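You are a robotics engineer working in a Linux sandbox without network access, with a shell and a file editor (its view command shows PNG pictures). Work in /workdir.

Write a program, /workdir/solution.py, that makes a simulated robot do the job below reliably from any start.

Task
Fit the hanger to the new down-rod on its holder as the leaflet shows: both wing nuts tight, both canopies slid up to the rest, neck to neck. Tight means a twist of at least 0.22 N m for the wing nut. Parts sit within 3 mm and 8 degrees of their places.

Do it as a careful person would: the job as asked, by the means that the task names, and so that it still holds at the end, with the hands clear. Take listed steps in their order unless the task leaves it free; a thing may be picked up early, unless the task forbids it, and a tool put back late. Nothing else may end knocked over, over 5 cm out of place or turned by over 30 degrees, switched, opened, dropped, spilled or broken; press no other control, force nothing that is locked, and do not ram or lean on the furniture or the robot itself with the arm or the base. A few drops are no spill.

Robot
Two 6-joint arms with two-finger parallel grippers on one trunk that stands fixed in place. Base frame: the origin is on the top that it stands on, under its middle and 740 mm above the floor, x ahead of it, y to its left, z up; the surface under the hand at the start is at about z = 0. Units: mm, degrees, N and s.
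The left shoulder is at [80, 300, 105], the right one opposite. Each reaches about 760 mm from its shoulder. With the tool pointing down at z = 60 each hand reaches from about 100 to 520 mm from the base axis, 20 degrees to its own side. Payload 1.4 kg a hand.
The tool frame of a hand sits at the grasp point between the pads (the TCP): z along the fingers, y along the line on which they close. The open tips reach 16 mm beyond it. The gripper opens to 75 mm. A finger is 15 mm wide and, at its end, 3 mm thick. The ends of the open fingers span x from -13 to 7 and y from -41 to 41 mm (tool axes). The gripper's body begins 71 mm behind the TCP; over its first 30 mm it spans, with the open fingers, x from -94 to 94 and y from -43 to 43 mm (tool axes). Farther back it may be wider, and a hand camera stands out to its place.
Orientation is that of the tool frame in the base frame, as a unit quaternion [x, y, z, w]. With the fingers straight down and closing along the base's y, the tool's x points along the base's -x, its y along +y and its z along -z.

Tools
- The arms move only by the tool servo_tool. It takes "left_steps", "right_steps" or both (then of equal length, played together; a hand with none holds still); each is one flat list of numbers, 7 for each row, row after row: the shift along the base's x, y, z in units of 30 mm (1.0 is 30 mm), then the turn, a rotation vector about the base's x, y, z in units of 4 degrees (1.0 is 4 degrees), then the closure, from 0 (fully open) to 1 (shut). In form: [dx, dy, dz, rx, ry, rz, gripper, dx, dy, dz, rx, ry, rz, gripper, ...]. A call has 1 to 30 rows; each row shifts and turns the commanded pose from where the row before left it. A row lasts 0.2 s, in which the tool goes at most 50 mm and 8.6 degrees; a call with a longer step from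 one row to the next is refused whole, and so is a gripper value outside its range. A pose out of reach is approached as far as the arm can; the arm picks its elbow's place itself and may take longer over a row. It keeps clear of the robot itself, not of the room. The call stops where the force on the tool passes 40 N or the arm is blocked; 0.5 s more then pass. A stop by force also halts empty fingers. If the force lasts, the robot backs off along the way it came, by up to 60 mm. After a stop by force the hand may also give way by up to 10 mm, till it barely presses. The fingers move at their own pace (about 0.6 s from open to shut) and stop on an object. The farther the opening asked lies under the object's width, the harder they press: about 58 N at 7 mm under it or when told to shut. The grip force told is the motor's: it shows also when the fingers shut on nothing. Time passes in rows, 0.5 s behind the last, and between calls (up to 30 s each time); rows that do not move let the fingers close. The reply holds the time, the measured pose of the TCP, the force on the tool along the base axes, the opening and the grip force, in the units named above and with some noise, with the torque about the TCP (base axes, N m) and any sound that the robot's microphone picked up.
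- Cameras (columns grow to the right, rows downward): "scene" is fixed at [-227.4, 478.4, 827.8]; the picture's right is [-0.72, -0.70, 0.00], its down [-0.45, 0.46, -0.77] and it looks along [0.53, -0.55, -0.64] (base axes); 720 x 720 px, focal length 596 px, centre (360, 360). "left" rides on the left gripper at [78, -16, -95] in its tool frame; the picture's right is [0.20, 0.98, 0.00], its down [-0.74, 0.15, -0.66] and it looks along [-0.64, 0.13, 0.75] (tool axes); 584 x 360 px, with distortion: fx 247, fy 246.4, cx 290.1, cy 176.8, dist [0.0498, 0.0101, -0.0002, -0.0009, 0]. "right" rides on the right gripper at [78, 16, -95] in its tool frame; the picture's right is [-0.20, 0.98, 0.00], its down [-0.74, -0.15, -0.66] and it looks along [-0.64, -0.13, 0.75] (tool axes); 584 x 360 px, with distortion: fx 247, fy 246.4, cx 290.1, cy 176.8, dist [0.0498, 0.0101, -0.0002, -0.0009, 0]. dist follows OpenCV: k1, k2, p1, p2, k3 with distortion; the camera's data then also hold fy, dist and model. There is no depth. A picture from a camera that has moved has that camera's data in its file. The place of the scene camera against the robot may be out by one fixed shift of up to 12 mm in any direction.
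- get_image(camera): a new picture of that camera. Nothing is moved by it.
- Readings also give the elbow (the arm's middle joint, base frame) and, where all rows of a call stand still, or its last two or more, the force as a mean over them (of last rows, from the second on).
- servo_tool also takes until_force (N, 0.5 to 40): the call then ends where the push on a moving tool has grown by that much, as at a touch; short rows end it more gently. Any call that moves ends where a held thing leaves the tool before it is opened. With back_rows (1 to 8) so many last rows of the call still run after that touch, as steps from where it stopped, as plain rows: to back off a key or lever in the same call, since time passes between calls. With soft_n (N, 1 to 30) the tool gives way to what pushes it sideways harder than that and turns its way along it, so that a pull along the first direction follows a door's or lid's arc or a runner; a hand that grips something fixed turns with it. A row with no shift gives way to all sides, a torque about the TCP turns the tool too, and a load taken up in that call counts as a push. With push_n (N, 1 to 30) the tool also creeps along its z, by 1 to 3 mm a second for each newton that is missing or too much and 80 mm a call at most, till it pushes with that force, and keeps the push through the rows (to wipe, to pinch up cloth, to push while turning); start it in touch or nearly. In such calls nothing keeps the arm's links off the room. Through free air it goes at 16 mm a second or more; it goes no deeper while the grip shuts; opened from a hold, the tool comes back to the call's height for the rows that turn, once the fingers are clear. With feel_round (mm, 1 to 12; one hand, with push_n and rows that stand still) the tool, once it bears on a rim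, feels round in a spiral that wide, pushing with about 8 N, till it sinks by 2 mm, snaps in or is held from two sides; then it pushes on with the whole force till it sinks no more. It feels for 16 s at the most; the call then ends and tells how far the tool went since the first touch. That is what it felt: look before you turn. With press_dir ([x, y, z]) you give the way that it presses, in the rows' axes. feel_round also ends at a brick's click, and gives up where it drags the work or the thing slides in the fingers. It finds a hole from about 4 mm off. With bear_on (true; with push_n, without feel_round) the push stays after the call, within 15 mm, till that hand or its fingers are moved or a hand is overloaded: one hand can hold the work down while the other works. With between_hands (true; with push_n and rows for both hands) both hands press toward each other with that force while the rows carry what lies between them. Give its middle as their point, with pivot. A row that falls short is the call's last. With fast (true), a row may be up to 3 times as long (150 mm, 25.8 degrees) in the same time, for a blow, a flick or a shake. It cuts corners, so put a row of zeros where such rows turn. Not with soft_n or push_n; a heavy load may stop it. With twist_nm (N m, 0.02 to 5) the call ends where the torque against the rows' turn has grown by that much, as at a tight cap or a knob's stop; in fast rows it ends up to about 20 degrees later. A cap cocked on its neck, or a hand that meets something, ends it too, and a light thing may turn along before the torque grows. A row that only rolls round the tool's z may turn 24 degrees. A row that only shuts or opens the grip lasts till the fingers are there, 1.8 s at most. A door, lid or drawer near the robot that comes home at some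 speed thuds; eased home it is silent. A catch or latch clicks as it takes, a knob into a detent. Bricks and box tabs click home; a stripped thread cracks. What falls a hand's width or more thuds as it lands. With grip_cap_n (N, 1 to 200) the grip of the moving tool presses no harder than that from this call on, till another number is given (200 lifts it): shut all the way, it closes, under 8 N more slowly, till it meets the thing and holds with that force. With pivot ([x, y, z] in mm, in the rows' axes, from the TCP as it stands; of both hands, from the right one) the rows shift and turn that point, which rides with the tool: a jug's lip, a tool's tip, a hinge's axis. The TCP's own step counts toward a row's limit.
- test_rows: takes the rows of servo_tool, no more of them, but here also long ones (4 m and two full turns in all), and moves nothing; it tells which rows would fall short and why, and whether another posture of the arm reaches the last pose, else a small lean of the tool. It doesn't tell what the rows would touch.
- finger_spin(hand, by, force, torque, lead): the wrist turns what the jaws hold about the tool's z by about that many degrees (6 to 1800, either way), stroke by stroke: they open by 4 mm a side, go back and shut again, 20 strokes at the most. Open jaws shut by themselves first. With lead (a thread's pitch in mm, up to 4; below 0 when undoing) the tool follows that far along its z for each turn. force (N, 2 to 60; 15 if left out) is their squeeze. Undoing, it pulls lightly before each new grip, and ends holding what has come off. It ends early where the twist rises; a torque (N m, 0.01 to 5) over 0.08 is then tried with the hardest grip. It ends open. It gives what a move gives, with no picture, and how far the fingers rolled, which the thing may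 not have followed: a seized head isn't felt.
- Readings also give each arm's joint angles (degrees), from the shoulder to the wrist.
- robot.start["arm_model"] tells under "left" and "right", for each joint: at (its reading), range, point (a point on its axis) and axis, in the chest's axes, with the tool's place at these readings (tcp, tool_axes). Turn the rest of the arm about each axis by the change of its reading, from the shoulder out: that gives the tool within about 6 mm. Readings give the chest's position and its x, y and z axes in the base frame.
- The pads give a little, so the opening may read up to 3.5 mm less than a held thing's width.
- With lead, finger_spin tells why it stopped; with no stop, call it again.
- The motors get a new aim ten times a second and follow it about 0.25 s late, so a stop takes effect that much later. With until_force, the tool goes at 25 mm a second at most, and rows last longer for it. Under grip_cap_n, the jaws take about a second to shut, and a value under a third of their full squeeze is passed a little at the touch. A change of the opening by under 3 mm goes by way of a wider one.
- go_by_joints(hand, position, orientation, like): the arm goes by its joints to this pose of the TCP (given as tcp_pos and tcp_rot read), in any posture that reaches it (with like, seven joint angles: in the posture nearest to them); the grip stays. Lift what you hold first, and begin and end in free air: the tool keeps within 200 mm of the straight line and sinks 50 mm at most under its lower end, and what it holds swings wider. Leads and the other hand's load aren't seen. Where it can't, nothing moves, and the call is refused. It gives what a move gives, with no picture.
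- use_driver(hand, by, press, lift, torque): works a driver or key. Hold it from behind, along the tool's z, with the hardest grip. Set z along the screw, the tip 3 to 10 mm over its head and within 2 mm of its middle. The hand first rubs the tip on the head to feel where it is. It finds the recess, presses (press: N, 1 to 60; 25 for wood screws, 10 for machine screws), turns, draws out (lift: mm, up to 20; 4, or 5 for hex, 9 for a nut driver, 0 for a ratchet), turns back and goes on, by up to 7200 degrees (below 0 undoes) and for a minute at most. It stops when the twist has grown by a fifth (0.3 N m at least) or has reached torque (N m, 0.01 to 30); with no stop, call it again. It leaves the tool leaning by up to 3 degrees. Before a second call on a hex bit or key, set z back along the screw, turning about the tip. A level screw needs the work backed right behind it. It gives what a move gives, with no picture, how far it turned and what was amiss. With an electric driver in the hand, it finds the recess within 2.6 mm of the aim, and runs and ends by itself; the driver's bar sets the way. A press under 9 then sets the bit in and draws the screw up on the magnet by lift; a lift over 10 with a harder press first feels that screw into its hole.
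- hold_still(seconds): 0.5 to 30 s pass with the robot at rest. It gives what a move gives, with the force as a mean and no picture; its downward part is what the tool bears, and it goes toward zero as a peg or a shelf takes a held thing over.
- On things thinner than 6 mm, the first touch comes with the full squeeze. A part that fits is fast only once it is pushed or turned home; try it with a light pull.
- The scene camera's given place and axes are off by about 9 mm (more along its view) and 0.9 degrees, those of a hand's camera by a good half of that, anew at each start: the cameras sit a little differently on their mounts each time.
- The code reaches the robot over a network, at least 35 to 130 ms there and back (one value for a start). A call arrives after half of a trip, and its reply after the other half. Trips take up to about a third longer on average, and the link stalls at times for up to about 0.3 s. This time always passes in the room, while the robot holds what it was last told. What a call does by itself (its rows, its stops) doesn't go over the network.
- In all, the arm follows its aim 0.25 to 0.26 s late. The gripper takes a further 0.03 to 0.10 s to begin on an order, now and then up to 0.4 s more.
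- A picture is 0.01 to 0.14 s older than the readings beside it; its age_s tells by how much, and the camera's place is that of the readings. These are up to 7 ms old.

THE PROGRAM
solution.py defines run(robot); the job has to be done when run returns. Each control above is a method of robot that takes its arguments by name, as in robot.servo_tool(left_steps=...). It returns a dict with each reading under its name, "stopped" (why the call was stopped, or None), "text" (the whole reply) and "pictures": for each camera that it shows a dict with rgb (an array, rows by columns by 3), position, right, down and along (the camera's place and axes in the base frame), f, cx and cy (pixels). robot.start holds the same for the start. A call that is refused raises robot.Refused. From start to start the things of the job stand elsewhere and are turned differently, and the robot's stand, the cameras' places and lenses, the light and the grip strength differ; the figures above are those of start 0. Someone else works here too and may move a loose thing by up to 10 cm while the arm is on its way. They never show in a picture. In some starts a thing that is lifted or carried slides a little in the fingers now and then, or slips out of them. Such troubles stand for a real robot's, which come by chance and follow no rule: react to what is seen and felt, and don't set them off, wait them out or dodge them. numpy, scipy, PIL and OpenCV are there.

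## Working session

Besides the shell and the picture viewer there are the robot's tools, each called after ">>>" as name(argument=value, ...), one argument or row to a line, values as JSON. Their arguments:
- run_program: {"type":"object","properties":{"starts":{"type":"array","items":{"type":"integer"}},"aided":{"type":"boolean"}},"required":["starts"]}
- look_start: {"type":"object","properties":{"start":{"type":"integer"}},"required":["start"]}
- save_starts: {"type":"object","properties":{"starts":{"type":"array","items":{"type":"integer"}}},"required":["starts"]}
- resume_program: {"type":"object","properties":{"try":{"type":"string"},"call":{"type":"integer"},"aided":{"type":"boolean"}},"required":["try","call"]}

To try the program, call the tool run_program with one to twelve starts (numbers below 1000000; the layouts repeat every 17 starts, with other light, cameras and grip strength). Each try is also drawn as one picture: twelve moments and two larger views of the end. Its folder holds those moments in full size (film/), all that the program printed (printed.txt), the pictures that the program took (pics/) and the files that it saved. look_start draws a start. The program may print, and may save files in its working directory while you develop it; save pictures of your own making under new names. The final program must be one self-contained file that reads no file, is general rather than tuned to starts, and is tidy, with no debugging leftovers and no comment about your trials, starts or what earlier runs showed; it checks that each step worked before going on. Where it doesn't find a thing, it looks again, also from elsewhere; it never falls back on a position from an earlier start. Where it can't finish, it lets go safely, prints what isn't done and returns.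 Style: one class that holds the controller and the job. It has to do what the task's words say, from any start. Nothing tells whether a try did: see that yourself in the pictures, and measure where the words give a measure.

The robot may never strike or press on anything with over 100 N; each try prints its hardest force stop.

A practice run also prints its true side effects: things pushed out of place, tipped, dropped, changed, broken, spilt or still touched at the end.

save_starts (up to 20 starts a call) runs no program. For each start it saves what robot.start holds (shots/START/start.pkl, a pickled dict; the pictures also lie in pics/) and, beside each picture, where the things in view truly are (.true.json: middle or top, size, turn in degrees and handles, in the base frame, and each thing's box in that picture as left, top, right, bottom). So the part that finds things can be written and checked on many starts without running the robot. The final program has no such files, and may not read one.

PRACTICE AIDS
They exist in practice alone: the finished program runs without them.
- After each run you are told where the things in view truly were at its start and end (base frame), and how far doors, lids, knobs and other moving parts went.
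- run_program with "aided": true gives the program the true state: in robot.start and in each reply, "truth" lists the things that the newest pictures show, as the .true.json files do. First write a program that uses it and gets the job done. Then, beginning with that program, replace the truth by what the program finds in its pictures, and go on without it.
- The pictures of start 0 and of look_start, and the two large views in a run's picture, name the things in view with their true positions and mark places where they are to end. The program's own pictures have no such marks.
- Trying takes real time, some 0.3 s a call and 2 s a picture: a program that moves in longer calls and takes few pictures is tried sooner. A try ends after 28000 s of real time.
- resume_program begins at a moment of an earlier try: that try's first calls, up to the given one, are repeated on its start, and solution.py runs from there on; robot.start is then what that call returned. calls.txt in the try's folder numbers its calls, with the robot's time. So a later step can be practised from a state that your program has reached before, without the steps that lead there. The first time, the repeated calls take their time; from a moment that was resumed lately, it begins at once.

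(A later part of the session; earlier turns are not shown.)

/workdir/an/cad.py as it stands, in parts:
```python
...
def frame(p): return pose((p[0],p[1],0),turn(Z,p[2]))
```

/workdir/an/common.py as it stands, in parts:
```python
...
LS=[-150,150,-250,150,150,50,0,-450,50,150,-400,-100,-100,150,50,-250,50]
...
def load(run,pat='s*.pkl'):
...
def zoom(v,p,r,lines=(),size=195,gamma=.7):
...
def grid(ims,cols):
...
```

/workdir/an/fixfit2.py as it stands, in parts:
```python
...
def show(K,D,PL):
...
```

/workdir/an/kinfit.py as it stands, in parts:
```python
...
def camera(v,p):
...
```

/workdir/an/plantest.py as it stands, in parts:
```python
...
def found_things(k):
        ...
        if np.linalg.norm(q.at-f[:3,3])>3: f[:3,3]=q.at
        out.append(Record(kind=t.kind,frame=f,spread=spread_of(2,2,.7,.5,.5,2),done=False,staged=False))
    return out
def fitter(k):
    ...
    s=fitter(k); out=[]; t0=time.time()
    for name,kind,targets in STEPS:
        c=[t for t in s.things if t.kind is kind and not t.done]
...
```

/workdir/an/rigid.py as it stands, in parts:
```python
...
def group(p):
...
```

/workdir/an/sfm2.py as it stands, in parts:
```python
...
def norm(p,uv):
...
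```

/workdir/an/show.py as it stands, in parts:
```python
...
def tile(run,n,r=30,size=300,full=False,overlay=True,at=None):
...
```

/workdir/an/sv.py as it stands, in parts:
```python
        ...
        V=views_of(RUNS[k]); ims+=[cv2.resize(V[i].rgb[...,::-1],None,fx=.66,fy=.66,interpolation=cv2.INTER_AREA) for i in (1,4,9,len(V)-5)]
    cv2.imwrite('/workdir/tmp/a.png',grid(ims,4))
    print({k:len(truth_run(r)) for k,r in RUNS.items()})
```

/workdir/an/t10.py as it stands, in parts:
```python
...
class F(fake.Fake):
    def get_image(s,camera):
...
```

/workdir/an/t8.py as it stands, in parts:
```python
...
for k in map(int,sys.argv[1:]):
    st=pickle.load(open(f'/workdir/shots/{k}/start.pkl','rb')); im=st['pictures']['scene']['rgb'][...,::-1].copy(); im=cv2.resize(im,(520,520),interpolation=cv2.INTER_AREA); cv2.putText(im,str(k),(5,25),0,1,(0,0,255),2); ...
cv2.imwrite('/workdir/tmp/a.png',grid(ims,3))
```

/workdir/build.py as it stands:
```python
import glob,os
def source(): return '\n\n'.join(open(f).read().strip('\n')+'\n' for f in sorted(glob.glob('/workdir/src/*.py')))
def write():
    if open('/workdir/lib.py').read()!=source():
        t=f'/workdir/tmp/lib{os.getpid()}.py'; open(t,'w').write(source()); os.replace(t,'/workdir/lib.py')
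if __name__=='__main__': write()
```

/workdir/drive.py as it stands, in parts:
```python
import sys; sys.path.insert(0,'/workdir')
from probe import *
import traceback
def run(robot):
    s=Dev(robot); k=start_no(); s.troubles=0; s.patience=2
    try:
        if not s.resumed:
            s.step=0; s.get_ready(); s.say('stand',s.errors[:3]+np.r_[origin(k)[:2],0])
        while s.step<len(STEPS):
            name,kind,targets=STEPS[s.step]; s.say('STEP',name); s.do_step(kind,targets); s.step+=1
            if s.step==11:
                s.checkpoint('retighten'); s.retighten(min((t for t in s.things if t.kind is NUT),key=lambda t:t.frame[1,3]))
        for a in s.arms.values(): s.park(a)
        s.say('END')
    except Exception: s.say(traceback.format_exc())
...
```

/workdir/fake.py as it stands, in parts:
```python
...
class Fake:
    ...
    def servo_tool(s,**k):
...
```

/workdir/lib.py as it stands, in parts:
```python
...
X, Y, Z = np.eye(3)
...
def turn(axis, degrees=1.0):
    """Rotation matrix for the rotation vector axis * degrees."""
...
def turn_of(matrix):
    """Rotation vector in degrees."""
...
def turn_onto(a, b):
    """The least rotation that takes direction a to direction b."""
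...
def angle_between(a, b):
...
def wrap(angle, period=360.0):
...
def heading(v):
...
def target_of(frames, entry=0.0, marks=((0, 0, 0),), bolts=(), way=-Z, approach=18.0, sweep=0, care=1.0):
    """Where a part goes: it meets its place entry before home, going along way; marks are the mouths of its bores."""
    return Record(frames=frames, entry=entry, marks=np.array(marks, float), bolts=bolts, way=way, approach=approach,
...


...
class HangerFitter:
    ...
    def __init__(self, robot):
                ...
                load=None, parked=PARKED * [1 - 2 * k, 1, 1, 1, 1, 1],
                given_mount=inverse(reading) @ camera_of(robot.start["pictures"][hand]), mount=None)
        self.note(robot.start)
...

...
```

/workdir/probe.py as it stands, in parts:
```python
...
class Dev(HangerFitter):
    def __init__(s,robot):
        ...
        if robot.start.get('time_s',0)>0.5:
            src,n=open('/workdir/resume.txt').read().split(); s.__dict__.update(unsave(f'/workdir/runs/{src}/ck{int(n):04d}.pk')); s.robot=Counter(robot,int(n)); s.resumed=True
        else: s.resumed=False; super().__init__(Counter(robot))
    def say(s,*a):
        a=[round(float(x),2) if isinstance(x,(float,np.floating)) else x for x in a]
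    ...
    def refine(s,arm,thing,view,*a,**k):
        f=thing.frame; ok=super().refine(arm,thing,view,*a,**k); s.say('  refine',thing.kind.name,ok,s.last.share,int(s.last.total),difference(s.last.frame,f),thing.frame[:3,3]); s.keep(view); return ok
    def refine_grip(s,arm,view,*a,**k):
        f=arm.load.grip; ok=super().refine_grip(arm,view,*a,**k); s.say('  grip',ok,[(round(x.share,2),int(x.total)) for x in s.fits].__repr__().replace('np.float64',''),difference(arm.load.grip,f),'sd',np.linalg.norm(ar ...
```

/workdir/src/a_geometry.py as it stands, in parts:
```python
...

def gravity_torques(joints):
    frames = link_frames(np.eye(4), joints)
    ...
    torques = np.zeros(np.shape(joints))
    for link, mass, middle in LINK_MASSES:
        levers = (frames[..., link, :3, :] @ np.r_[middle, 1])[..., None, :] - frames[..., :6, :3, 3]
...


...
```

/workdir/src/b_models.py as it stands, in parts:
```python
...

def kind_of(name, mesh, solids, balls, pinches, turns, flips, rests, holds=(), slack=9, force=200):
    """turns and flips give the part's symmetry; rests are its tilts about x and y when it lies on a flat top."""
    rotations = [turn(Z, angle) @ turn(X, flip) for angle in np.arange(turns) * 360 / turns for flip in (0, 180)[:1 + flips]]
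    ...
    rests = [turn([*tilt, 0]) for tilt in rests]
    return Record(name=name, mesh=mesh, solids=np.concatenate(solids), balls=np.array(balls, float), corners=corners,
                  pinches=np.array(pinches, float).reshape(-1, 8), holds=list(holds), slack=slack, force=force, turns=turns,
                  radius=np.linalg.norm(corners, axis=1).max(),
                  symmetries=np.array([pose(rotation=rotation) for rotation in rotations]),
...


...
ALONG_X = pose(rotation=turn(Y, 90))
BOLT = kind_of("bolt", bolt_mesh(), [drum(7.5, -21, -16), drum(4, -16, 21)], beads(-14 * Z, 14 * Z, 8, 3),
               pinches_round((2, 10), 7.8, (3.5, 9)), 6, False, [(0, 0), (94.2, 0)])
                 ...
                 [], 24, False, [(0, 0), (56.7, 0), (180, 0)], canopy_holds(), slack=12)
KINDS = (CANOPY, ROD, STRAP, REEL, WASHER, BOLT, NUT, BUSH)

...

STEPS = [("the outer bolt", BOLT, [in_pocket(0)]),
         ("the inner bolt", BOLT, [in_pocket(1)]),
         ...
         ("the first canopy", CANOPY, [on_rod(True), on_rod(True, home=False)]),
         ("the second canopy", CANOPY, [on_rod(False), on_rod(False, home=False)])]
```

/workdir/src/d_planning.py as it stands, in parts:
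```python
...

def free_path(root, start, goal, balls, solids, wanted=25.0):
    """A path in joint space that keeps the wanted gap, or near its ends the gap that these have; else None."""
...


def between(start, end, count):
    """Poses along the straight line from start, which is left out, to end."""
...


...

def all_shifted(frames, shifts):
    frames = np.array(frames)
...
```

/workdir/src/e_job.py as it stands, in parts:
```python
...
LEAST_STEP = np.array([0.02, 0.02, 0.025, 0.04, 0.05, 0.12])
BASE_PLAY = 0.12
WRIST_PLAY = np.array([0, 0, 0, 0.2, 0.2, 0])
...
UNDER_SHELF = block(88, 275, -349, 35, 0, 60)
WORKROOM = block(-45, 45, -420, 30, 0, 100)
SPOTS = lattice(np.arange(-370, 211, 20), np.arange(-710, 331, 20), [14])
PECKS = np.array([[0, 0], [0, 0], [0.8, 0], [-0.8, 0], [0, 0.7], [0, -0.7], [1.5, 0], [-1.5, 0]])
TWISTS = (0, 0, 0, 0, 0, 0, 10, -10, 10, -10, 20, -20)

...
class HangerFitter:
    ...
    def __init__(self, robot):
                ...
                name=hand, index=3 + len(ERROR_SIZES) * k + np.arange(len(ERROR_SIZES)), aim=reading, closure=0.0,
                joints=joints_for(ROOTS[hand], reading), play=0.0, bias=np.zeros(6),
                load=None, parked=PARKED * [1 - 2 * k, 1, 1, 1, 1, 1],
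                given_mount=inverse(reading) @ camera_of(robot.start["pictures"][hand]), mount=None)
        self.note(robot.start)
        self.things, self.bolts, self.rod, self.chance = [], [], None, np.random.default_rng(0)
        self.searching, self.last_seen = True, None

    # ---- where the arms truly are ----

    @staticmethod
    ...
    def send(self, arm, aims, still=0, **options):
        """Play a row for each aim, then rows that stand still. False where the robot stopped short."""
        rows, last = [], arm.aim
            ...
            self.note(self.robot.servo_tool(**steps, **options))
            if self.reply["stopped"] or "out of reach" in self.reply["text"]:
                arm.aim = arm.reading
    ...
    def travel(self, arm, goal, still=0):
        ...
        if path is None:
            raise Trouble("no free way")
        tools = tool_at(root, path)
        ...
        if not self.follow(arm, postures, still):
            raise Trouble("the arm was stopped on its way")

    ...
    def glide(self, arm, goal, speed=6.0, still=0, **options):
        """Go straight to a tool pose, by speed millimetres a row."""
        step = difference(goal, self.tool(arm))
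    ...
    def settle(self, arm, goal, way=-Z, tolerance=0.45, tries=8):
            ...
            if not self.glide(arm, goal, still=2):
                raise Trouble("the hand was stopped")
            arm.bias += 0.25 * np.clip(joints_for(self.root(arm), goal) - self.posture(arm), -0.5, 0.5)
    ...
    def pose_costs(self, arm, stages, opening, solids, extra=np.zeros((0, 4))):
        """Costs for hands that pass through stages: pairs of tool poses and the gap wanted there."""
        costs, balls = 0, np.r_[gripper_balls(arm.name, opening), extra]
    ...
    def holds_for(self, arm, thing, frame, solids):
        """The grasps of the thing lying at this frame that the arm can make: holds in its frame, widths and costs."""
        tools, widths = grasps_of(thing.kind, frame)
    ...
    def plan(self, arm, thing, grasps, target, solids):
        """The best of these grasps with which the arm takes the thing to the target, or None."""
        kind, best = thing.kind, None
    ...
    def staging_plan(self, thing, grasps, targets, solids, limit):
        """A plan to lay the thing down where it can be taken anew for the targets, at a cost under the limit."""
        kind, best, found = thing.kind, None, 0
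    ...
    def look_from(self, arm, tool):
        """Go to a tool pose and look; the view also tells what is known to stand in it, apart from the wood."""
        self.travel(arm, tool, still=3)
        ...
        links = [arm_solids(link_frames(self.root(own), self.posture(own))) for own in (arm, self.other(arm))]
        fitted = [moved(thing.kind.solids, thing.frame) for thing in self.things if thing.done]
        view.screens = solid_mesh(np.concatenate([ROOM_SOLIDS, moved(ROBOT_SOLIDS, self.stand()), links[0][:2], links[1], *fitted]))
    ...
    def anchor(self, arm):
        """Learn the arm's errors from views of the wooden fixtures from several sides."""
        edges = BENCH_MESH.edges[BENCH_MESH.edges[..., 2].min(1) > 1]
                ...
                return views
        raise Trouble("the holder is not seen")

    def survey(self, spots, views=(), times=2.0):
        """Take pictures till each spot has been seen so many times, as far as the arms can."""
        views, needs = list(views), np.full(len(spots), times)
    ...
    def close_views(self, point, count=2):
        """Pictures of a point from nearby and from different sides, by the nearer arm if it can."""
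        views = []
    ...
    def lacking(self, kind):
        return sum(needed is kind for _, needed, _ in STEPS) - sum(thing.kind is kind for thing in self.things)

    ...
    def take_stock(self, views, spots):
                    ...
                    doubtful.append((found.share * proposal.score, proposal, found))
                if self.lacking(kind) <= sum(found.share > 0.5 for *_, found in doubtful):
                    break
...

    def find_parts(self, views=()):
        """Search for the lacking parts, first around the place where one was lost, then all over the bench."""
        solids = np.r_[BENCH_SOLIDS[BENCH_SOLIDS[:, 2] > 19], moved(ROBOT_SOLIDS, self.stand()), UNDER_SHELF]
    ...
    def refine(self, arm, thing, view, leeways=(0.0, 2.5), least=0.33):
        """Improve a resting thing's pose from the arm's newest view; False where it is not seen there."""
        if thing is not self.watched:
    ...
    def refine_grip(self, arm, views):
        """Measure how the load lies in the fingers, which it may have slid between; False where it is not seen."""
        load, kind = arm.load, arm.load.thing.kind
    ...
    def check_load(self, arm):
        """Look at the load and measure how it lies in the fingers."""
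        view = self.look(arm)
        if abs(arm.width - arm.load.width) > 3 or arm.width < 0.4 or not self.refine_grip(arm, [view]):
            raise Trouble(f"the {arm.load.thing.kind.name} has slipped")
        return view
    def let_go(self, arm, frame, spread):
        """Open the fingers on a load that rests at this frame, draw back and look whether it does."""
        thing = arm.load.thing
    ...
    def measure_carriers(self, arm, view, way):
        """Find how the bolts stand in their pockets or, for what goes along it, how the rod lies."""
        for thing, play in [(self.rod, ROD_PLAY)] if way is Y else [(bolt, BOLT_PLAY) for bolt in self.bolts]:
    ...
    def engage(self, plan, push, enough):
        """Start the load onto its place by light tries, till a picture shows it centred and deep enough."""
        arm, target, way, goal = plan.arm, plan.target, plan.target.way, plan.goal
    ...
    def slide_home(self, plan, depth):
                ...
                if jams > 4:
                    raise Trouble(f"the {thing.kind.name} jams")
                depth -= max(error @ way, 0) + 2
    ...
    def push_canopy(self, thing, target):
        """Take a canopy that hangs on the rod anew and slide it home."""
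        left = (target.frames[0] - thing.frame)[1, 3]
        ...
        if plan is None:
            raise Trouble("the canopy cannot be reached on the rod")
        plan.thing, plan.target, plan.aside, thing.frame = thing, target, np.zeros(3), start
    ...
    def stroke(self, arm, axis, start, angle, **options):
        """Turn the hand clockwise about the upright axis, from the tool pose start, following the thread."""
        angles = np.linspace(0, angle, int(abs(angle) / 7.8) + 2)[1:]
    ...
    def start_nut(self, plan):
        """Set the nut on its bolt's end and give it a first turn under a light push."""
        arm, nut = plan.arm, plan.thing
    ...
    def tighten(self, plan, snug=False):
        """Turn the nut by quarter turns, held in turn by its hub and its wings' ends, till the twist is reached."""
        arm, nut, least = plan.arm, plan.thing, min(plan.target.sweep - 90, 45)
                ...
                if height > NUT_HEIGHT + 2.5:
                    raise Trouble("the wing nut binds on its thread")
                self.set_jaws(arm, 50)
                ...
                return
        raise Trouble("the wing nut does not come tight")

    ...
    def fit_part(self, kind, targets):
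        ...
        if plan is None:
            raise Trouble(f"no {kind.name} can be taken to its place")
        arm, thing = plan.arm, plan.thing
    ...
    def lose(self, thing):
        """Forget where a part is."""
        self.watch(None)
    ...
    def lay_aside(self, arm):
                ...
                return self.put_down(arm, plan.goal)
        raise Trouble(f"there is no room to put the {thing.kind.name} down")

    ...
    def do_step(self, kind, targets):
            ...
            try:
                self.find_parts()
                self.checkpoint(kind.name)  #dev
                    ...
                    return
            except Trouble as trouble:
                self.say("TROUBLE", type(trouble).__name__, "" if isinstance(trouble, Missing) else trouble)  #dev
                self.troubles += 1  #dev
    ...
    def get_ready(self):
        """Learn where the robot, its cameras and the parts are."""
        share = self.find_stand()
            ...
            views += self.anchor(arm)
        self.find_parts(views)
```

```bash
cd /workdir && python - <<'E'
import pickle
s=pickle.load(open('/workdir/shots/0/start.pkl','rb'))
print(s['arm_model']['left']['range'])
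E
cd an && cat > t22.py <<'E'
from plantest import *
def describe(s,t):
    out=[]
    for a in s.arms.values():
        tools,w=grasps_of(t.kind,t.frame); j,c=s.reach_costs(a,tools); sol=s.obstacles(a,[t],True); best=(-99,)
        g=s.holds_for(a,t,t.frame,sol)
        out.append(f'{a.name[0]}: r{np.linalg.norm(t.frame[:2,3]-s.root(a)[:2,3]):.0f} reach {np.isfinite(c).sum()}/{len(c)} able {len(g.holds)}')
    return out
for k,kind in ((5,REEL),(12,REEL),(15,REEL),(2,STRAP),(15,STRAP),(2,NUT),(3,NUT),(6,NUT),(9,NUT),(10,NUT),(3,CANOPY),(9,CANOPY)):
    s=fitter(k)
    for t in s.things:
        if t.kind is kind: print(k,kind.name,t.frame[:3,3].round(),'z',t.frame[:3,2],'x',t.frame[:3,0],describe(s,t))
E
python t22.py
```

```text
[[-148.0, 173.0], [-88.0, 118.0], [0.0, 0.0], [2.0, 175.0], [-88.0, 88.0], [2.0, 178.0], [-118.0, 118.0]]
5 reel [ -13. -122.   17.] z [-0. -0.  1.] x [1. 0. 0.] ['l: r440 reach 162/336 able 38', 'r: r551 reach 56/336 able 9']
12 reel [167. 188.   9.] z [ 0. -0.  1.] x [ 1.    0.01 -0.  ] ['l: r569 reach 41/336 able 0', 'r: r791 reach 0/336 able 0']
15 reel [175. 109.   8.] z [-0. -0.  1.] x [1. 0. 0.] ['l: r638 reach 17/336 able 0', 'r: r660 reach 14/336 able 0']
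2 strap [-151.  -12.   13.] z [-0.01  0.    1.  ] x [0.17 0.99 0.  ] ['l: r469 reach 43/140 able 29', 'r: r321 reach 61/140 able 45']
2 strap [-157. -154.   10.] z [-0.64 -0.    0.77] x [-0.  1.  0.] ['l: r592 reach 32/140 able 0', 'r: r251 reach 98/140 able 0']
15 strap [-198.  -77.    1.] z [ 0. -0.  1.] x [0.15 0.99 0.  ] ['l: r505 reach 36/140 able 24', 'r: r244 reach 88/140 able 73']
15 strap [-109.  -43.    8.] z [0.55 0.09 0.83] x [-0.16  0.99  0.  ] ['l: r519 reach 21/140 able 0', 'r: r337 reach 14/140 able 0']
2 wing nut [-36.  66.   6.] z [ 0.51 -0.66 -0.55] x [ 0.79  0.61 -0.  ] ['l: r484 reach 8/28 able 0', 'r: r459 reach 24/28 able 2']
2 wing nut [-252.  -10.    9.] z [ 0. -0.  1.] x [ 0.98  0.2  -0.  ] ['l: r422 reach 34/56 able 22', 'r: r253 reach 34/56 able 28']
3 wing nut [140. 110.   9.] z [-0. -0.  1.] x [ 0.99 -0.11  0.  ] ['l: r554 reach 7/56 able 0', 'r: r904 reach 0/56 able 0']
3 wing nut [-349.  191.    9.] z [ 0. -0.  1.] x [0.16 0.99 0.  ] ['l: r212 reach 33/56 able 25', 'r: r807 reach 0/56 able 0']
6 wing nut [-233.  282.    9.] z [-0. -0.  1.] x [-0.73  0.69 -0.  ] ['l: r222 reach 34/56 able 23', 'r: r765 reach 0/56 able 0']
6 wing nut [  28. -107.   15.] z [ 0.01 -0.    1.  ] x [ 1.   -0.04 -0.01] ['l: r492 reach 22/56 able 0', 'r: r557 reach 10/56 able 0']
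9 wing nut [115. 109.   9.] z [0. 0. 1.] x [ 0.88  0.47 -0.  ] ['l: r530 reach 12/56 able 0', 'r: r888 reach 0/56 able 0']
9 wing nut [ 36. 300.   9.] z [-0. -0.  1.] x [-0.78  0.63 -0.  ] ['l: r538 reach 10/56 able 2', 'r: r1013 reach 0/56 able 0']
10 wing nut [150. 124.   9.] z [ 0. -0.  1.] x [-0.87  0.5   0.  ] ['l: r648 reach 3/56 able 0', 'r: r534 reach 12/56 able 0']
10 wing nut [-51. 173.  17.] z [ 0. -0.  1.] x [0.82 0.57 0.  ] ['l: r470 reach 29/56 able 17', 'r: r381 reach 35/56 able 26']
3 canopy [ 134. -656.   25.] z [ 0.59 -0.61  0.53] x [ 0.72  0.7  -0.  ] ['l: r835 reach 0/472 able 0', 'r: r536 reach 22/472 able 0']
3 canopy [-321. -303.   26.] z [ 0. -0.  1.] x [ 1.    0.03 -0.  ] ['l: r300 reach 284/504 able 165', 'r: r321 reach 283/504 able 164']
9 canopy [ 119. -501.   26.] z [0.68 0.48 0.55] x [ 0.73 -0.46 -0.5 ] ['l: r712 reach 3/470 able 0', 'r: r531 reach 19/470 able 0']
9 canopy [ -67. -529.   26.] z [-0. -0.  1.] x [1.   0.01 0.  ] ['l: r613 reach 43/504 able 38', 'r: r343 reach 285/504 able 265']
```

```bash
cd /workdir/an && cat sv.py | cut -c1-220 | head -30; python - <<'E'
from common import *
ims=[]
for k,p in ((3,(140,110,9)),(3,(134,-656,25)),(9,(119,-501,26)),(12,(167,188,9)),(15,(175,109,8)),(10,(150,124,9))):
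    s=pickle.load(open(f'/workdir/shots/{k}/start.pkl','rb')); pic=s['pictures']['scene']
    v=Record(rgb=pic['rgb'],lens=lens_of(pic),camera=camera_of(pic))
    P=np.array(p)+[460-50*(k==10),LS[k]+164,0]
    im=zoom(v,P,230,size=400,gamma=.9); cv2.circle(im,(200,200),25,(0,0,255),1); cv2.putText(im,f'L{k}',(3,14),0,.5,(0,0,255),1); ims.append(im)
cv2.imwrite('/workdir/tmp/a.png',grid(ims,3))
E
```

```text
from show import *
import json,ast
from probe import *
RUNS={int(d.split('start')[1])%17:d.split('/')[-1] for d in sorted(glob.glob('/workdir/runs/01[67]_*'))}
def views_of(run):
    ns=ast.literal_eval([l for l in open(f'/workdir/runs/{run}/log.txt') if ' views ' in l][0].split('views ')[1])
    return [view_of(run,n) for n in ns]
def truth_run(run):
    k=int(run.split('start')[1]); T=json.load(open(f'/workdir/runs/{run}/truth.json'))+truth_of(k); out={}
    for t in T:
        if t['name'] in KIND: out[(t['name'],tuple(t['centre']))]=Record(kind=KIND[t['name']],at=np.array(t['centre'])-origin(k),yaw=t['yaw'],tilt=t['tilt'],raw=t)
    return list(out.values())
if __name__=='__main__':
    ims=[]
    for k in map(int,sys.argv[1:]):
        V=views_of(RUNS[k]); ims+=[cv2.resize(V[i].rgb[...,::-1],None,fx=.66,fy=.66,interpolation=cv2.INTER_AREA) for i in (1,4,9,len(V)-5)]
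    cv2.imwrite('/workdir/tmp/a.png',grid(ims,4))
    print({k:len(truth_run(r)) for k,r in RUNS.items()})
```

View /workdir/tmp/a.png

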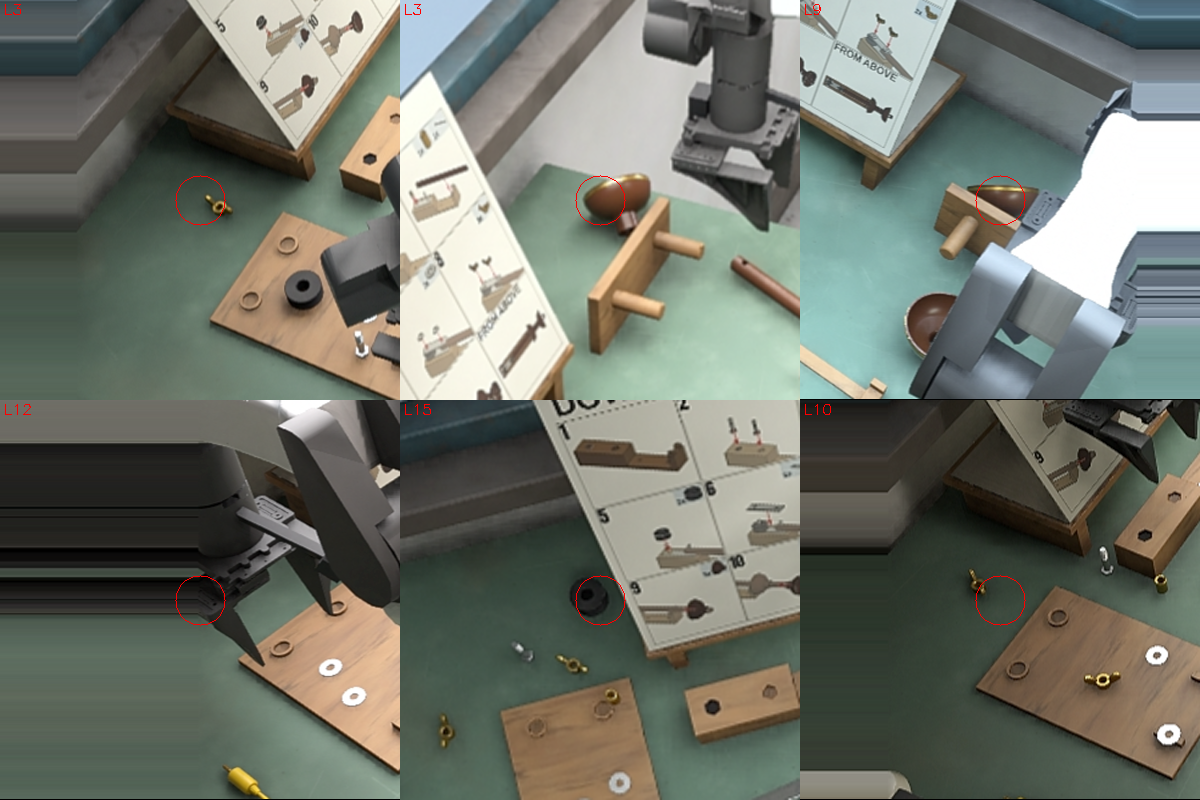

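```bash
cd /workdir && cp -r src tmp/src_020
python - <<'E'
import re
def sub(path,old,new,count=1):
    s=open(path).read(); assert old in s,(path,old[:60]); open(path,'w').write(s.replace(old,new,count))
A,B,D='src/a_geometry.py','src/b_models.py','src/d_planning.py'
sub(A,'def gravity_torques(joints):','def gravity_torques(joints, masses=LINK_MASSES):')
sub(A,'for link, mass, middle in LINK_MASSES:','for link, mass, middle in masses:')
# ---- kinds
sub(B,'''def kind_of(name, mesh, solids, balls, pinches, turns, flips, rests, holds=(), slack=9, force=200):
    """turns and flips give the part's symmetry; rests are its tilts about x and y when it lies on a flat top."""''',
'''def kind_of(name, mass, mesh, solids, balls, pinches, turns, flips, rests, spare=(), holds=(), slack=9, force=200,
            contrast=1.0):
    """turns and flips give the part's symmetry; rests are its tilts about x and y when it lies on a flat top.

    Spare pinches serve only to fetch it out of an awkward place.
    """''')
sub(B,'''    return Record(name=name, mesh=mesh, solids=np.concatenate(solids), balls=np.array(balls, float), corners=corners,
                  pinches=np.array(pinches, float).reshape(-1, 8), holds=list(holds), slack=slack, force=force, turns=turns,
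                  radius=np.linalg.norm(corners, axis=1).max(),''',
'''    return Record(name=name, mass=mass, mesh=mesh, solids=np.concatenate(solids), balls=np.array(balls, float),
                  corners=corners, pinches=np.reshape(pinches, (-1, 8)), all_pinches=np.array([*pinches, *spare], float),
                  holds=list(holds), slack=slack, force=force, contrast=contrast, turns=turns, flips=flips,
                  radius=np.linalg.norm(corners, axis=1).max(),''')
s=open(B).read(); a=s.index('BOLT = kind_of('); b=s.index('KINDS = (')
s=s[:a]+'''BOLT = kind_of("bolt", 0.02, bolt_mesh(), [drum(7.5, -21, -16), drum(4, -16, 21)], beads(-14 * Z, 14 * Z, 8, 3),
               pinches_round((2, 10), 7.8, (3.5, 9)), 6, False, [(0, 0), (94.2, 0)],
               spare=pinches_round((-8, 17), 7.8, (3.5,)))
STRAP = kind_of("strap", 0.05, strap_mesh(), [block(-47, 47, -13, 13, -1.5, 1.5)],
                np.r_[beads([-45, -11, 0], [45, -11, 0], 3, 9), beads([-45, 11, 0], [45, 11, 0], 3, 9)],
                [[x, 0, 0, 0, side, 0, 26, 1.4] for x in (-14, -7, 0, 7, 14) for side in (-1, 1)], 2, True, [(0, 0)],
                spare=[[x, 0, 0, 0, side, 0, 26, 1.4] for x in (-35, -28, -21, 21, 28, 35) for side in (-1, 1)])
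BUSH = kind_of("bush", 0.01, tube(6.4, 4.45, -9.1, 9.1, BRASS, 18), [drum(6.5, -9.3, 9.3)], beads(-4 * Z, 4 * Z, 8, 2),
               pinches_round((0,), 13, (2, 5)), 24, True, [(0, 0), (90, 0)],
               spare=pinches_round((-5, 5), 13, (2,)) + 6 * [[0, 0, 0, 0, 0, side, 18.4, 2] for side in (-1, 1)])
ROD = kind_of("rod", 0.125, rod_mesh(), [drum(9.5, -150, 150, ALONG_X)], beads(-145 * X, 145 * X, 10.5, 22),
              [[x, 0, 0, 0, *direction, 19, 6] for x in (-75, -55, -35, 35, 55, 75) for direction in circle(1, 24)],
              2, True, [(0, 0)], spare=[[0, 0, 0, 0, *direction, 19, 6] for direction in circle(1, 24)])
REEL = kind_of("reel", 0.02, reel_mesh(), [drum(20, -9, 9)], np.c_[ring(circle(12, 8), 0), np.full(8, 11)],
               pinches_round((0,), 40, (8,)), 24, True, [(0, 0), (90, 0)], contrast=0.55,
               spare=pinches_round((-5, 5), 40, (3,))
               + [[*place, 0, 0, 0, side, 17.2, 3] for place in circle(13, 8) for side in (-1, 1)])
WASHER = kind_of("washer", 0.005, tube(11.95, 4.45, -0.8, 0.8, STEEL), [drum(12, -1, 1)],
                 np.c_[ring(circle(10, 8), 0), np.full(8, 2.5)], pinches_round((0,), 24, (0.9,)), 24, True, [(0, 0)],
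                 force=12)
NUT = kind_of("wing nut", 0.015, nut_mesh(), [drum(7.5, -9, -0.5), block(-19.5, 19.5, -2, 2, -4, 9)],
              [[0, 0, -3, 8], [-13, 0, 3, 7], [13, 0, 3, 7]],
              [[0, 0, -4.5, 0, side, 0, 15, 3] for side in (-1, 1)]
              + [[0, 0, -4.5, side, 0, 0, 38.6, 3] for side in (-1, 1)], 2, False, [(0, 0), (123, 0), (90, 0)],
              spare=[[x, 0, 3.5, 0, side, 0, 3.6, 3] for x in (-14, 14) for side in (-1, 1)]
              + [[0, 0, 4, side, 0, 0, 38.6, 3] for side in (-1, 1)])
CANOPY = kind_of("canopy", 0.1, lathe(CANOPY_PROFILE, BROWN, 30),
                 [drum(13.5, -26, -10), drum(24, -10, -4), drum(32, -4, 3), drum(40, 3, 26)],
                 np.r_[np.c_[ring(circle(25, 10), 12), np.full(10, 17)], [[0, 0, -14, 17]]],
                 [], 24, False, [(0, 0), (56.7, 0), (180, 0)], holds=canopy_holds(), slack=12,
                 spare=pinches_round((-22, -17), 27, (3,))
                 + [[*39.2 * out, 23.5, *side * out, 0, 3, 3] for out in circle(1, 36) for side in (-1, 1)])
'''+s[b:]
open(B,'w').write(s)
sub(B,'''STEPS = [("the outer bolt"''','''STEPS = [Record(name=name, kind=kind, targets=targets) for name, kind, targets in (
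         ("the outer bolt"''')
sub(B,'on_rod(False, home=False)])]','on_rod(False, home=False)]))]')
s=open(B).read(); a=s.index('STEPS = ['); open(B,'w').write(s[:a]+s[a:].replace('\n         (','\n    ('))
# ---- planning
s=open(D).read(); a=s.index('def free_path('); b=s.index('def between(')
s=s[:a]+'''def way_out(root, joints, balls, solids):
    """The posture a short straight way off along which the gap to everything grows most."""
    shifts = unit(lattice((-1, 0, 1), (-1, 0, 1), (0.1, 0.5, 2)))[:, None] * np.array([[8], [20], [40], [60]])
    postures = joints_for(root, all_shifted(np.tile(tool_at(root, joints), (*shifts.shape[:2], 1, 1)), shifts))
    gaps = clearance(root, postures.reshape(-1, 6), balls, solids).reshape(shifts.shape[:2])
    return postures[(gaps @ [4, 3, 2, 1] + 20 * np.minimum(joint_margin(postures).min(1), 3)).argmax(), -1]


def free_path(root, start, goal, balls, solids, wanted, offsets):
    """A path in joint space that keeps the wanted gap, or near its ends the gap that these have; else None.

    The joints' limits lie off their nominal places by the offsets.
    """
    ends = np.minimum(clearance(root, [start, goal], balls, solids) - 1, wanted)
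    chance, exits = np.random.default_rng(0), []
    for attempt in range(200):
        if attempt == 7:
            exits = [way_out(root, joints, balls, solids) for joints in (start, goal)]
        first, last = exits or (start, goal)
        if attempt < 14:
            lift = np.array([0, -4.0 * (attempt % 7), 0, 0, 0, 0])
            vias = [first + lift, last + lift]
        else:
            spread = np.array([8, 14, 14, 16, 10, 15]) * (0.5 + attempt / 130)
            vias = [first + share * (last - first) + chance.normal([0, -20, 8, 0, 0, 0], spread)
                    for share in np.sort(chance.uniform(-0.2, 1.2, 2)).clip(0, 1)]
            if attempt % 2:
                first, last = [start, goal] + chance.normal([0, -4, 1, 0, 0, 0], [1.5, 2, 2, 2, 0, 0], (2, 6))
        vias = np.clip([first, *vias, last], JOINT_LOW + offsets + 2, JOINT_HIGH + offsets - 2)
        path = through([start, *vias, goal] if attempt else [start, goal])
        places = tool_at(root, path)[:, :3, 3]
        need = np.minimum(ends[:, None] + 0.2 * np.linalg.norm(places - places[[0, -1], None], axis=2), wanted).min(0)
        need -= np.abs(need) * 0.6 * min(1, attempt // 20 / 5)
        if all((clearance(root, path[k::4], balls, solids) >= need[k::4]).all() for k in (2, 0, 1, 3) if k < len(path)):
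            return path
    return None


'''+s[b:]
a=s.index('def all_shifted(')
s=s[:a]+'''def awkward_grasps(kind, frame, chance, count=40000):
    """Tool poses in any attitude whose pads cover two opposite points of the part, at the cost of being askew.

    Each comes with a lead: the direction in the tool's frame along which the hand moves in.
    """
    pinches = kind.all_pinches[chance.integers(len(kind.all_pinches), size=count)]
    across = pinches[:, 3:6] @ frame[:3, :3].T
    closing = unit(across + chance.normal(0, 0.25, (count, 3)) * chance.uniform(size=(count, 1)) ** 0.5)
    aside = unit(np.cross(closing, chance.normal(-Z, 0.6, (count, 3))))
    tools = np.tile(np.eye(4), (count, 1, 1))
    tools[:, :3, :3] = np.stack([aside, closing, np.cross(aside, closing)], -1)
    pads = chance.uniform([-8, 0, 6], [3.5, 0, 14.5], (count, 3))
    tools[:, :3, 3] = apply(frame, pinches[:, :3]) - np.einsum("nij,nj->ni", tools[:, :3, :3], pads)
    half = np.einsum("ni,nij->nj", across, tools[:, :3, :3]) * pinches[:, 6:7] / 2
    x, _, z = np.array([pads - half, pads + half]).transpose(2, 0, 1)
    cover = np.min([TIP - z, FINGER[-1, 1] - x, 0.7 * (x - np.interp(z, FINGER[:, 0], FINGER[:, 2]))], (0, 1))
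    skew = np.degrees(np.arccos((across * closing).sum(1).clip(-1, 1)))
    swing = np.radians(chance.choice([0, 0, -20, 20, -40, 40], count))
    leads = np.c_[np.sin(swing), np.zeros(count), np.cos(swing)]
    keep = (cover > 1.5) & (skew < 27) & ((tools[:, 2, :3] * leads).sum(1) < -0.3)
    costs = (skew / 14) ** 2 + np.maximum(4 - cover, 0) / 1.5 + swing ** 2 + pinches[:, :3] ** 2 @ [1e-3, 1e-3, 0]
    return Record(tools=tools[keep], widths=pinches[keep, 6], leads=leads[keep], costs=costs[keep])


def all_shifted(frames, shifts):
    frames = np.array(frames)
    frames[..., :3, 3] += shifts
    return frames


def backed(tools, distance, leads=Z):
    """Tool poses drawn back along the fingers, or along another direction of their own."""
    return all_shifted(tools, -distance * np.einsum("...ij,...j->...i", tools[..., :3, :3], leads))


def visits(tools, away=None, leads=Z):
    """The stages through which a hand comes to these poses and leaves them, each with the gap wanted there."""
    lifted = all_shifted(tools, 2.5 * Z)
    last = backed(tools, 25, leads) if away is None else all_shifted(tools, away)
    return [(lifted, 2.5), (backed(lifted, 10, leads), 8), (backed(tools, 40, leads), 15), (last, 10)]


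def fits_between(kind, frame, tool, width, lead, solids):
    """Whether the open fingers pass the part on their way in, and the part passes the solids on its way out."""
    surface = apply(frame, surface_points(kind.mesh, int(50 * kind.radius)))
    balls, steps = gripper_balls("left", width + kind.slack), [backed(tool, distance, lead) for distance in (0, 6, 14, 25)]
    gaps = cKDTree(surface).query(carried(np.array(steps), balls), distance_upper_bound=25)[0] - balls[:, 3]
    dragged = np.concatenate([surface[::8] + step[:3, 3] - tool[:3, 3] for step in steps])
    return gaps.min() > 2 and distances(solids, dragged).min() > min(distances(solids, surface[::8]).min(), 2) - 1
'''
open(D,'w').write(s)
E
grep -n "def " src/e_job.py | wc -l
```

```text
79
```

```bash
cd /workdir && cat > setm.py <<'E'
"""Replace defs in src/*.py by those on stdin (same name); new ones go after the one before; '#del name', '#after name'."""
import sys,re,glob,ast
def spans(path):
    s=open(path).read(); out={}
    for n in ast.parse(s).body:
        for m in ([n] if isinstance(n,ast.FunctionDef) else n.body if isinstance(n,ast.ClassDef) else []):
            if isinstance(m,ast.FunctionDef): out[(m.name,m is not n)]=(min([m.lineno]+[d.lineno for d in m.decorator_list])-1,m.end_lineno)
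    return s.split('\n'),out
def find(name,meth):
    for p in sorted(glob.glob('/workdir/src/*.py')):
        L,S=spans(p)
        for k in ([(name,meth)] if meth is not None else [(name,True),(name,False)]):
            if k in S: return p,L,S[k],k[1]
text=sys.stdin.read(); blocks=[]; 
for line in text.split('\n'):
    start=re.match(r'(    )?(def |@)|#del |#after ',line)
    if start and not (blocks and blocks[-1][-1].strip().startswith('@')) and not (start.group(1) and blocks and blocks[-1][0].startswith('def ') and not line.startswith('    def __') and 'self' not in line and '@' not in line): blocks.append([line])
    elif blocks: blocks[-1].append(line)
prev=None
for b in blocks:
    while not b[-1].strip(): b.pop()
    if b[0].startswith('#after'): prev=(b[0].split()[1],None); continue
    if b[0].startswith('#del'):
        for name in b[0].split()[1:]:
            p,L,(i,j),m=find(name,None); open(p,'w').write('\n'.join(L[:i]+L[j+(1 if m else 2):]))
        continue
    name=re.search(r'def (\w+)','\n'.join(b)).group(1); meth=b[0].startswith(' '); f=find(name,meth)
    if f: p,L,(i,j),_=f; L[i:j]=b
    else: p,L,(i,j),_=find(*prev); L[j:j]=['']*(1 if meth else 2)+b; print('new',name)
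    open(p,'w').write('\n'.join(L)); prev=(name,meth)
E
python - <<'E'
def sub(old,new,path='/workdir/src/e_job.py'):
    s=open(path).read(); assert old in s,old[:60]; open(path,'w').write(s.replace(old,new,1))
sub('BASE_PLAY = 0.12','STIFFNESS = np.radians([80, 80, 80, 10, 10, 10])\nBASE_PLAY = 0.12')
sub('play=0.0, bias=np.zeros(6),','play=0.0, expected=reading, trimming=0.3,')
sub('self.things, self.bolts, self.rod, self.chance = [], [], None, np.random.default_rng(0)\n        self.searching, self.last_seen = True, None',
    'self.things, self.fitted, self.chance = [], [None] * len(STEPS), np.random.default_rng(0)\n        self.searching, self.last_seen, self.misses = True, None, []')
sub('''PECKS = np.array([[0, 0], [0, 0], [0.8, 0], [-0.8, 0], [0, 0.7], [0, -0.7], [1.5, 0], [-1.5, 0]])
TWISTS = (0, 0, 0, 0, 0, 0, 10, -10, 10, -10, 20, -20)''','''# Offsets for one try after another: along and across the line of sight, and for a bolt's head about its shank.
PECKS = np.array([[0, 0, 0], [0, 0, 0], [1, 0, 0], [-1, 0, 0], [0, 0.9, 10], [0, -0.9, -10], [0, 0, 20], [2, 0, 0],
                  [-2, 0, 0], [1, 1, -20], [-1, -1, 10], [1, -1, -10], [-1, 1, 30], [0, 0, 0]])''')
sub('''    # ---- where the arms truly are ----
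''','''    @property
    def bolts(self):
        return self.fitted[:2]

    @property
    def rod(self):
        return self.fitted[4]

    def is_fitted(self, thing):
        return any(thing is other for other in self.fitted)

    # ---- where the arms truly are ----
''')
sub('for thing in self.things if thing.done]','for thing in self.fitted if thing]')
sub('return sum(needed is kind for _, needed, _ in STEPS)','return sum(step.kind is kind for step in STEPS)')
E
python setm.py <<'E'
    def send(self, arm, aims, still=0, **options):
        """Play a row for each aim, then rows that stand still. False where the robot stopped short."""
        rows, last = [], arm.aim
        for aim in aims:
            step = difference(aim, last)
            count = int(max(np.linalg.norm(step[:3]) / 48, np.linalg.norm(step[3:]) / 8.4)) + 1
            rows += [np.r_[step[:3] / 30 / count, step[3:] / 4 / count, arm.closure]] * count
            last = aim
        rows += [np.r_[np.zeros(6), arm.closure]] * still
        for first in range(0, len(rows), 30):
            steps = {arm.name + "_steps": np.concatenate(rows[first:first + 30]).tolist()}
            self.note(self.robot.servo_tool(**steps, **options))
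            if self.reply["stopped"] or "out of reach" in self.reply["text"]:
                arm.aim, arm.trimming = arm.reading, 0.6
                return False
        arm.aim = last
        return True

    def follow(self, arm, postures, still=0, **options):
        """Go through true postures, each joint's aim leading by what friction and the load's weight hold it back."""
        wanted = postures - self.joint_errors(arm, postures)
        wanted = postures - self.joint_errors(arm, wanted)
        aims, last, play, way = [], arm.joints - arm.play * np.eye(6)[0], arm.play, np.zeros(6)
        for joints in wanted:
            moving = np.abs(joints - last) > LEAST_STEP
            way, last = np.where(moving, np.sign(joints - last), way), np.where(moving, joints, last)
            play = way[0] * BASE_PLAY if way[0] else play
            aims.append(joints + way * DEAD_BAND + play * np.eye(6)[0])
        if arm.load:
            aims -= gravity_torques(postures, [(6, arm.load.thing.kind.mass, arm.load.grip[:3, 3])]) / STIFFNESS
        arm.expected = tool_at(ROOTS[arm.name], wanted[-1] + play * np.eye(6)[0])
        arm.way = way  #dev
        return self.send(arm, tool_at(ROOTS[arm.name], np.clip(aims, JOINT_LOW + 0.5, JOINT_HIGH - 0.5)), still, **options)

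    def trim(self, arm):
        """At rest in free air: rows are relative, so take a share of the miss as an error in the aim kept track of."""
        miss = difference(arm.reading, arm.expected)
        arm.aim = nudged(arm.aim, arm.trimming * np.clip(miss, -4, 4))
        arm.trimming = max(arm.trimming / (1 + arm.trimming), 0.12)

    def travel(self, arm, goal):
        """Go to a tool pose through free air, the slower the nearer anything is, and come to rest there."""
        root, balls, solids = self.root(arm), self.balls(arm), self.obstacles(arm)
        path = free_path(root, self.posture(arm), joints_for(root, goal), balls, solids, 22 + self.unsureness(arm),
                         self.joint_errors(arm, arm.joints))
        if path is None:
            raise Trouble("no free way")
        tools = tool_at(root, path)
        lengths = np.linalg.norm(np.diff(carried(tools, balls), axis=0), axis=2).max(1)
        turns = np.linalg.norm(turn_of(tools[1:, :3, :3] @ tools[:-1, :3, :3].transpose(0, 2, 1)), axis=1)
        speeds = np.clip(8 + 1.2 * clearance(root, path, balls, solids), 10, 45)
        times = np.r_[0, np.cumsum(np.maximum(lengths / speeds[1:], turns / 7.5))]
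        ramp = np.linspace(0, 1, int(times[-1]) + 4)[1:]
        ramp = np.cumsum(np.minimum(np.minimum(ramp, ramp[::-1]) * len(ramp) / 3, 1))
        postures = np.stack([np.interp(ramp / ramp[-1] * times[-1], times, column) for column in path.T], 1)
        if not self.follow(arm, postures, 3):
            raise Trouble("the arm was stopped on its way")
        self.trim(arm)

    def glide(self, arm, goal, speed=6.0, still=0):
        """Go straight to a tool pose, by speed millimetres a row."""
        step = difference(goal, self.tool(arm))
        count = int(max(np.linalg.norm(step[:3]), 2 * np.linalg.norm(step[3:])) / speed) + 1
        postures = joints_for(self.root(arm), between(self.tool(arm), goal, count))
        if not self.follow(arm, postures, still):
            raise Trouble("the hand was stopped")
        self.carry_along(arm, self.tool(arm))

    def hover(self, arm, goal, speed=6.0):
        """Go straight to a tool pose in free air and come to rest there."""
        self.glide(arm, goal, speed, still=3)
        self.trim(arm)

#del settle

    def pose_costs(self, arm, stages, opening, solids):
        """Costs for hands that pass through stages: pairs of tool poses and the gap wanted there."""
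        balls = gripper_balls(arm.name, opening)
        stages = [(*self.reach_costs(arm, tools), gap) for tools, gap in stages]
        costs = np.max([cost for _, cost, _ in stages], 0)
        for joints, _, wanted in stages:
            left = np.flatnonzero(np.isfinite(costs))
            if len(left):
                unique, back = np.unique(joints[left].round(2), axis=0, return_inverse=True)
                gaps = clearance(self.root(arm), unique, balls, solids, spare=4.0)[back.ravel()]
                costs[left] += np.where(gaps > 1.2, 3 * np.maximum(1 - gaps / wanted, 0) ** 2, np.inf)
        return costs

    def can_reach(self, arm, tool, opening, thing, give):
        """Whether the hand, if raised by give, could still stand at this pose around the thing."""
        joints = joints_for(self.root(arm), shifted(tool, give * Z))
        gap = clearance(self.root(arm), joints, gripper_balls(arm.name, opening), self.obstacles(arm, [thing]))[0]
        return gap > 0.5 and joint_margin(joints - self.joint_errors(arm, arm.joints)) > 1

    def holds_for(self, arm, thing, frame, solids):
        """The grasps of the thing lying at this frame that the arm can make: holds in its frame, widths and costs."""
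        tools, widths = grasps_of(thing.kind, frame)
        costs = (np.degrees(np.arccos(-tools[:, 2, 2].clip(-1, 1))) / 35) ** 2
        for width in set(widths):
            own = tools[widths == width]
            costs[widths == width] += self.pose_costs(arm, visits(own, 25 * Z), width + thing.kind.slack, solids)
        grasps = Record(holds=inverse(frame) @ tools, widths=widths, leads=np.tile(Z, (len(tools), 1)), costs=costs)
        return subset(grasps, np.isfinite(costs))

    def awkward_holds_for(self, arm, thing, solids):
        """The same for the best few grasps in any attitude."""
        kind, grasps = thing.kind, awkward_grasps(thing.kind, thing.frame, self.chance)
        costs = grasps.costs + self.reach_costs(arm, grasps.tools)[1]
        costs[carried(grasps.tools, gripper_balls(arm.name, 30)[::7])[..., 2].min(1) < -2] = np.inf
        grasps = subset(grasps, np.argsort(costs)[:min(np.isfinite(costs).sum(), 2500)])
        for width in set(grasps.widths):
            own = grasps.widths == width
            stages = visits(grasps.tools[own], leads=grasps.leads[own])
            grasps.costs[own] += self.pose_costs(arm, stages, width + kind.slack, solids)
        best = np.argsort(grasps.costs)[:min(np.isfinite(grasps.costs).sum(), 150)]
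        best = (k for k in best if fits_between(kind, thing.frame, grasps.tools[k], grasps.widths[k], grasps.leads[k], solids))
        grasps.holds = inverse(thing.frame) @ grasps.tools
        return subset(grasps, list(islice(best, 25)))

    def sight_costs(self, arm, marks, tools):
        """How badly the camera sees marks (poses, marks, 3) from these tool poses: aslant, or not at all."""
        cameras = tools @ arm.mount
        sights = marks - cameras[:, None, :3, 3]
        seen = in_frame(arm.lens, to_pixels(arm.lens, sights @ cameras[:, :3, :3]), 30)
        return (6 * (1 + unit(sights)[..., 2]) + 3 * ~seen).mean(1)

    def plan(self, arm, thing, grasps, target, solids):
        """The best of these grasps with which the arm takes the thing to the target, or None."""
        kind, best = thing.kind, None
        goals = np.concatenate([frame @ kind.symmetries[:None if target.any_way_round else 1] for frame in target.frames])
        for width in set(grasps.widths):
            own = subset(grasps, grasps.widths == width)
            ends = (goals[:, None] @ own.holds).reshape(-1, 4, 4)
            stages = visits(ends, -target.way * (target.entry + target.approach))
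            stages += [(turned(np.eye(4), turn(Z, -angle), target.marks[0]) @ stages[0][0], 6)
                       for angle in np.arange(target.sweep, 0, -30)]
            costs = self.pose_costs(arm, stages, width + kind.slack - 2, solids)
            if target.care:
                costs += target.care * self.sight_costs(arm, target.marks[None], ends)
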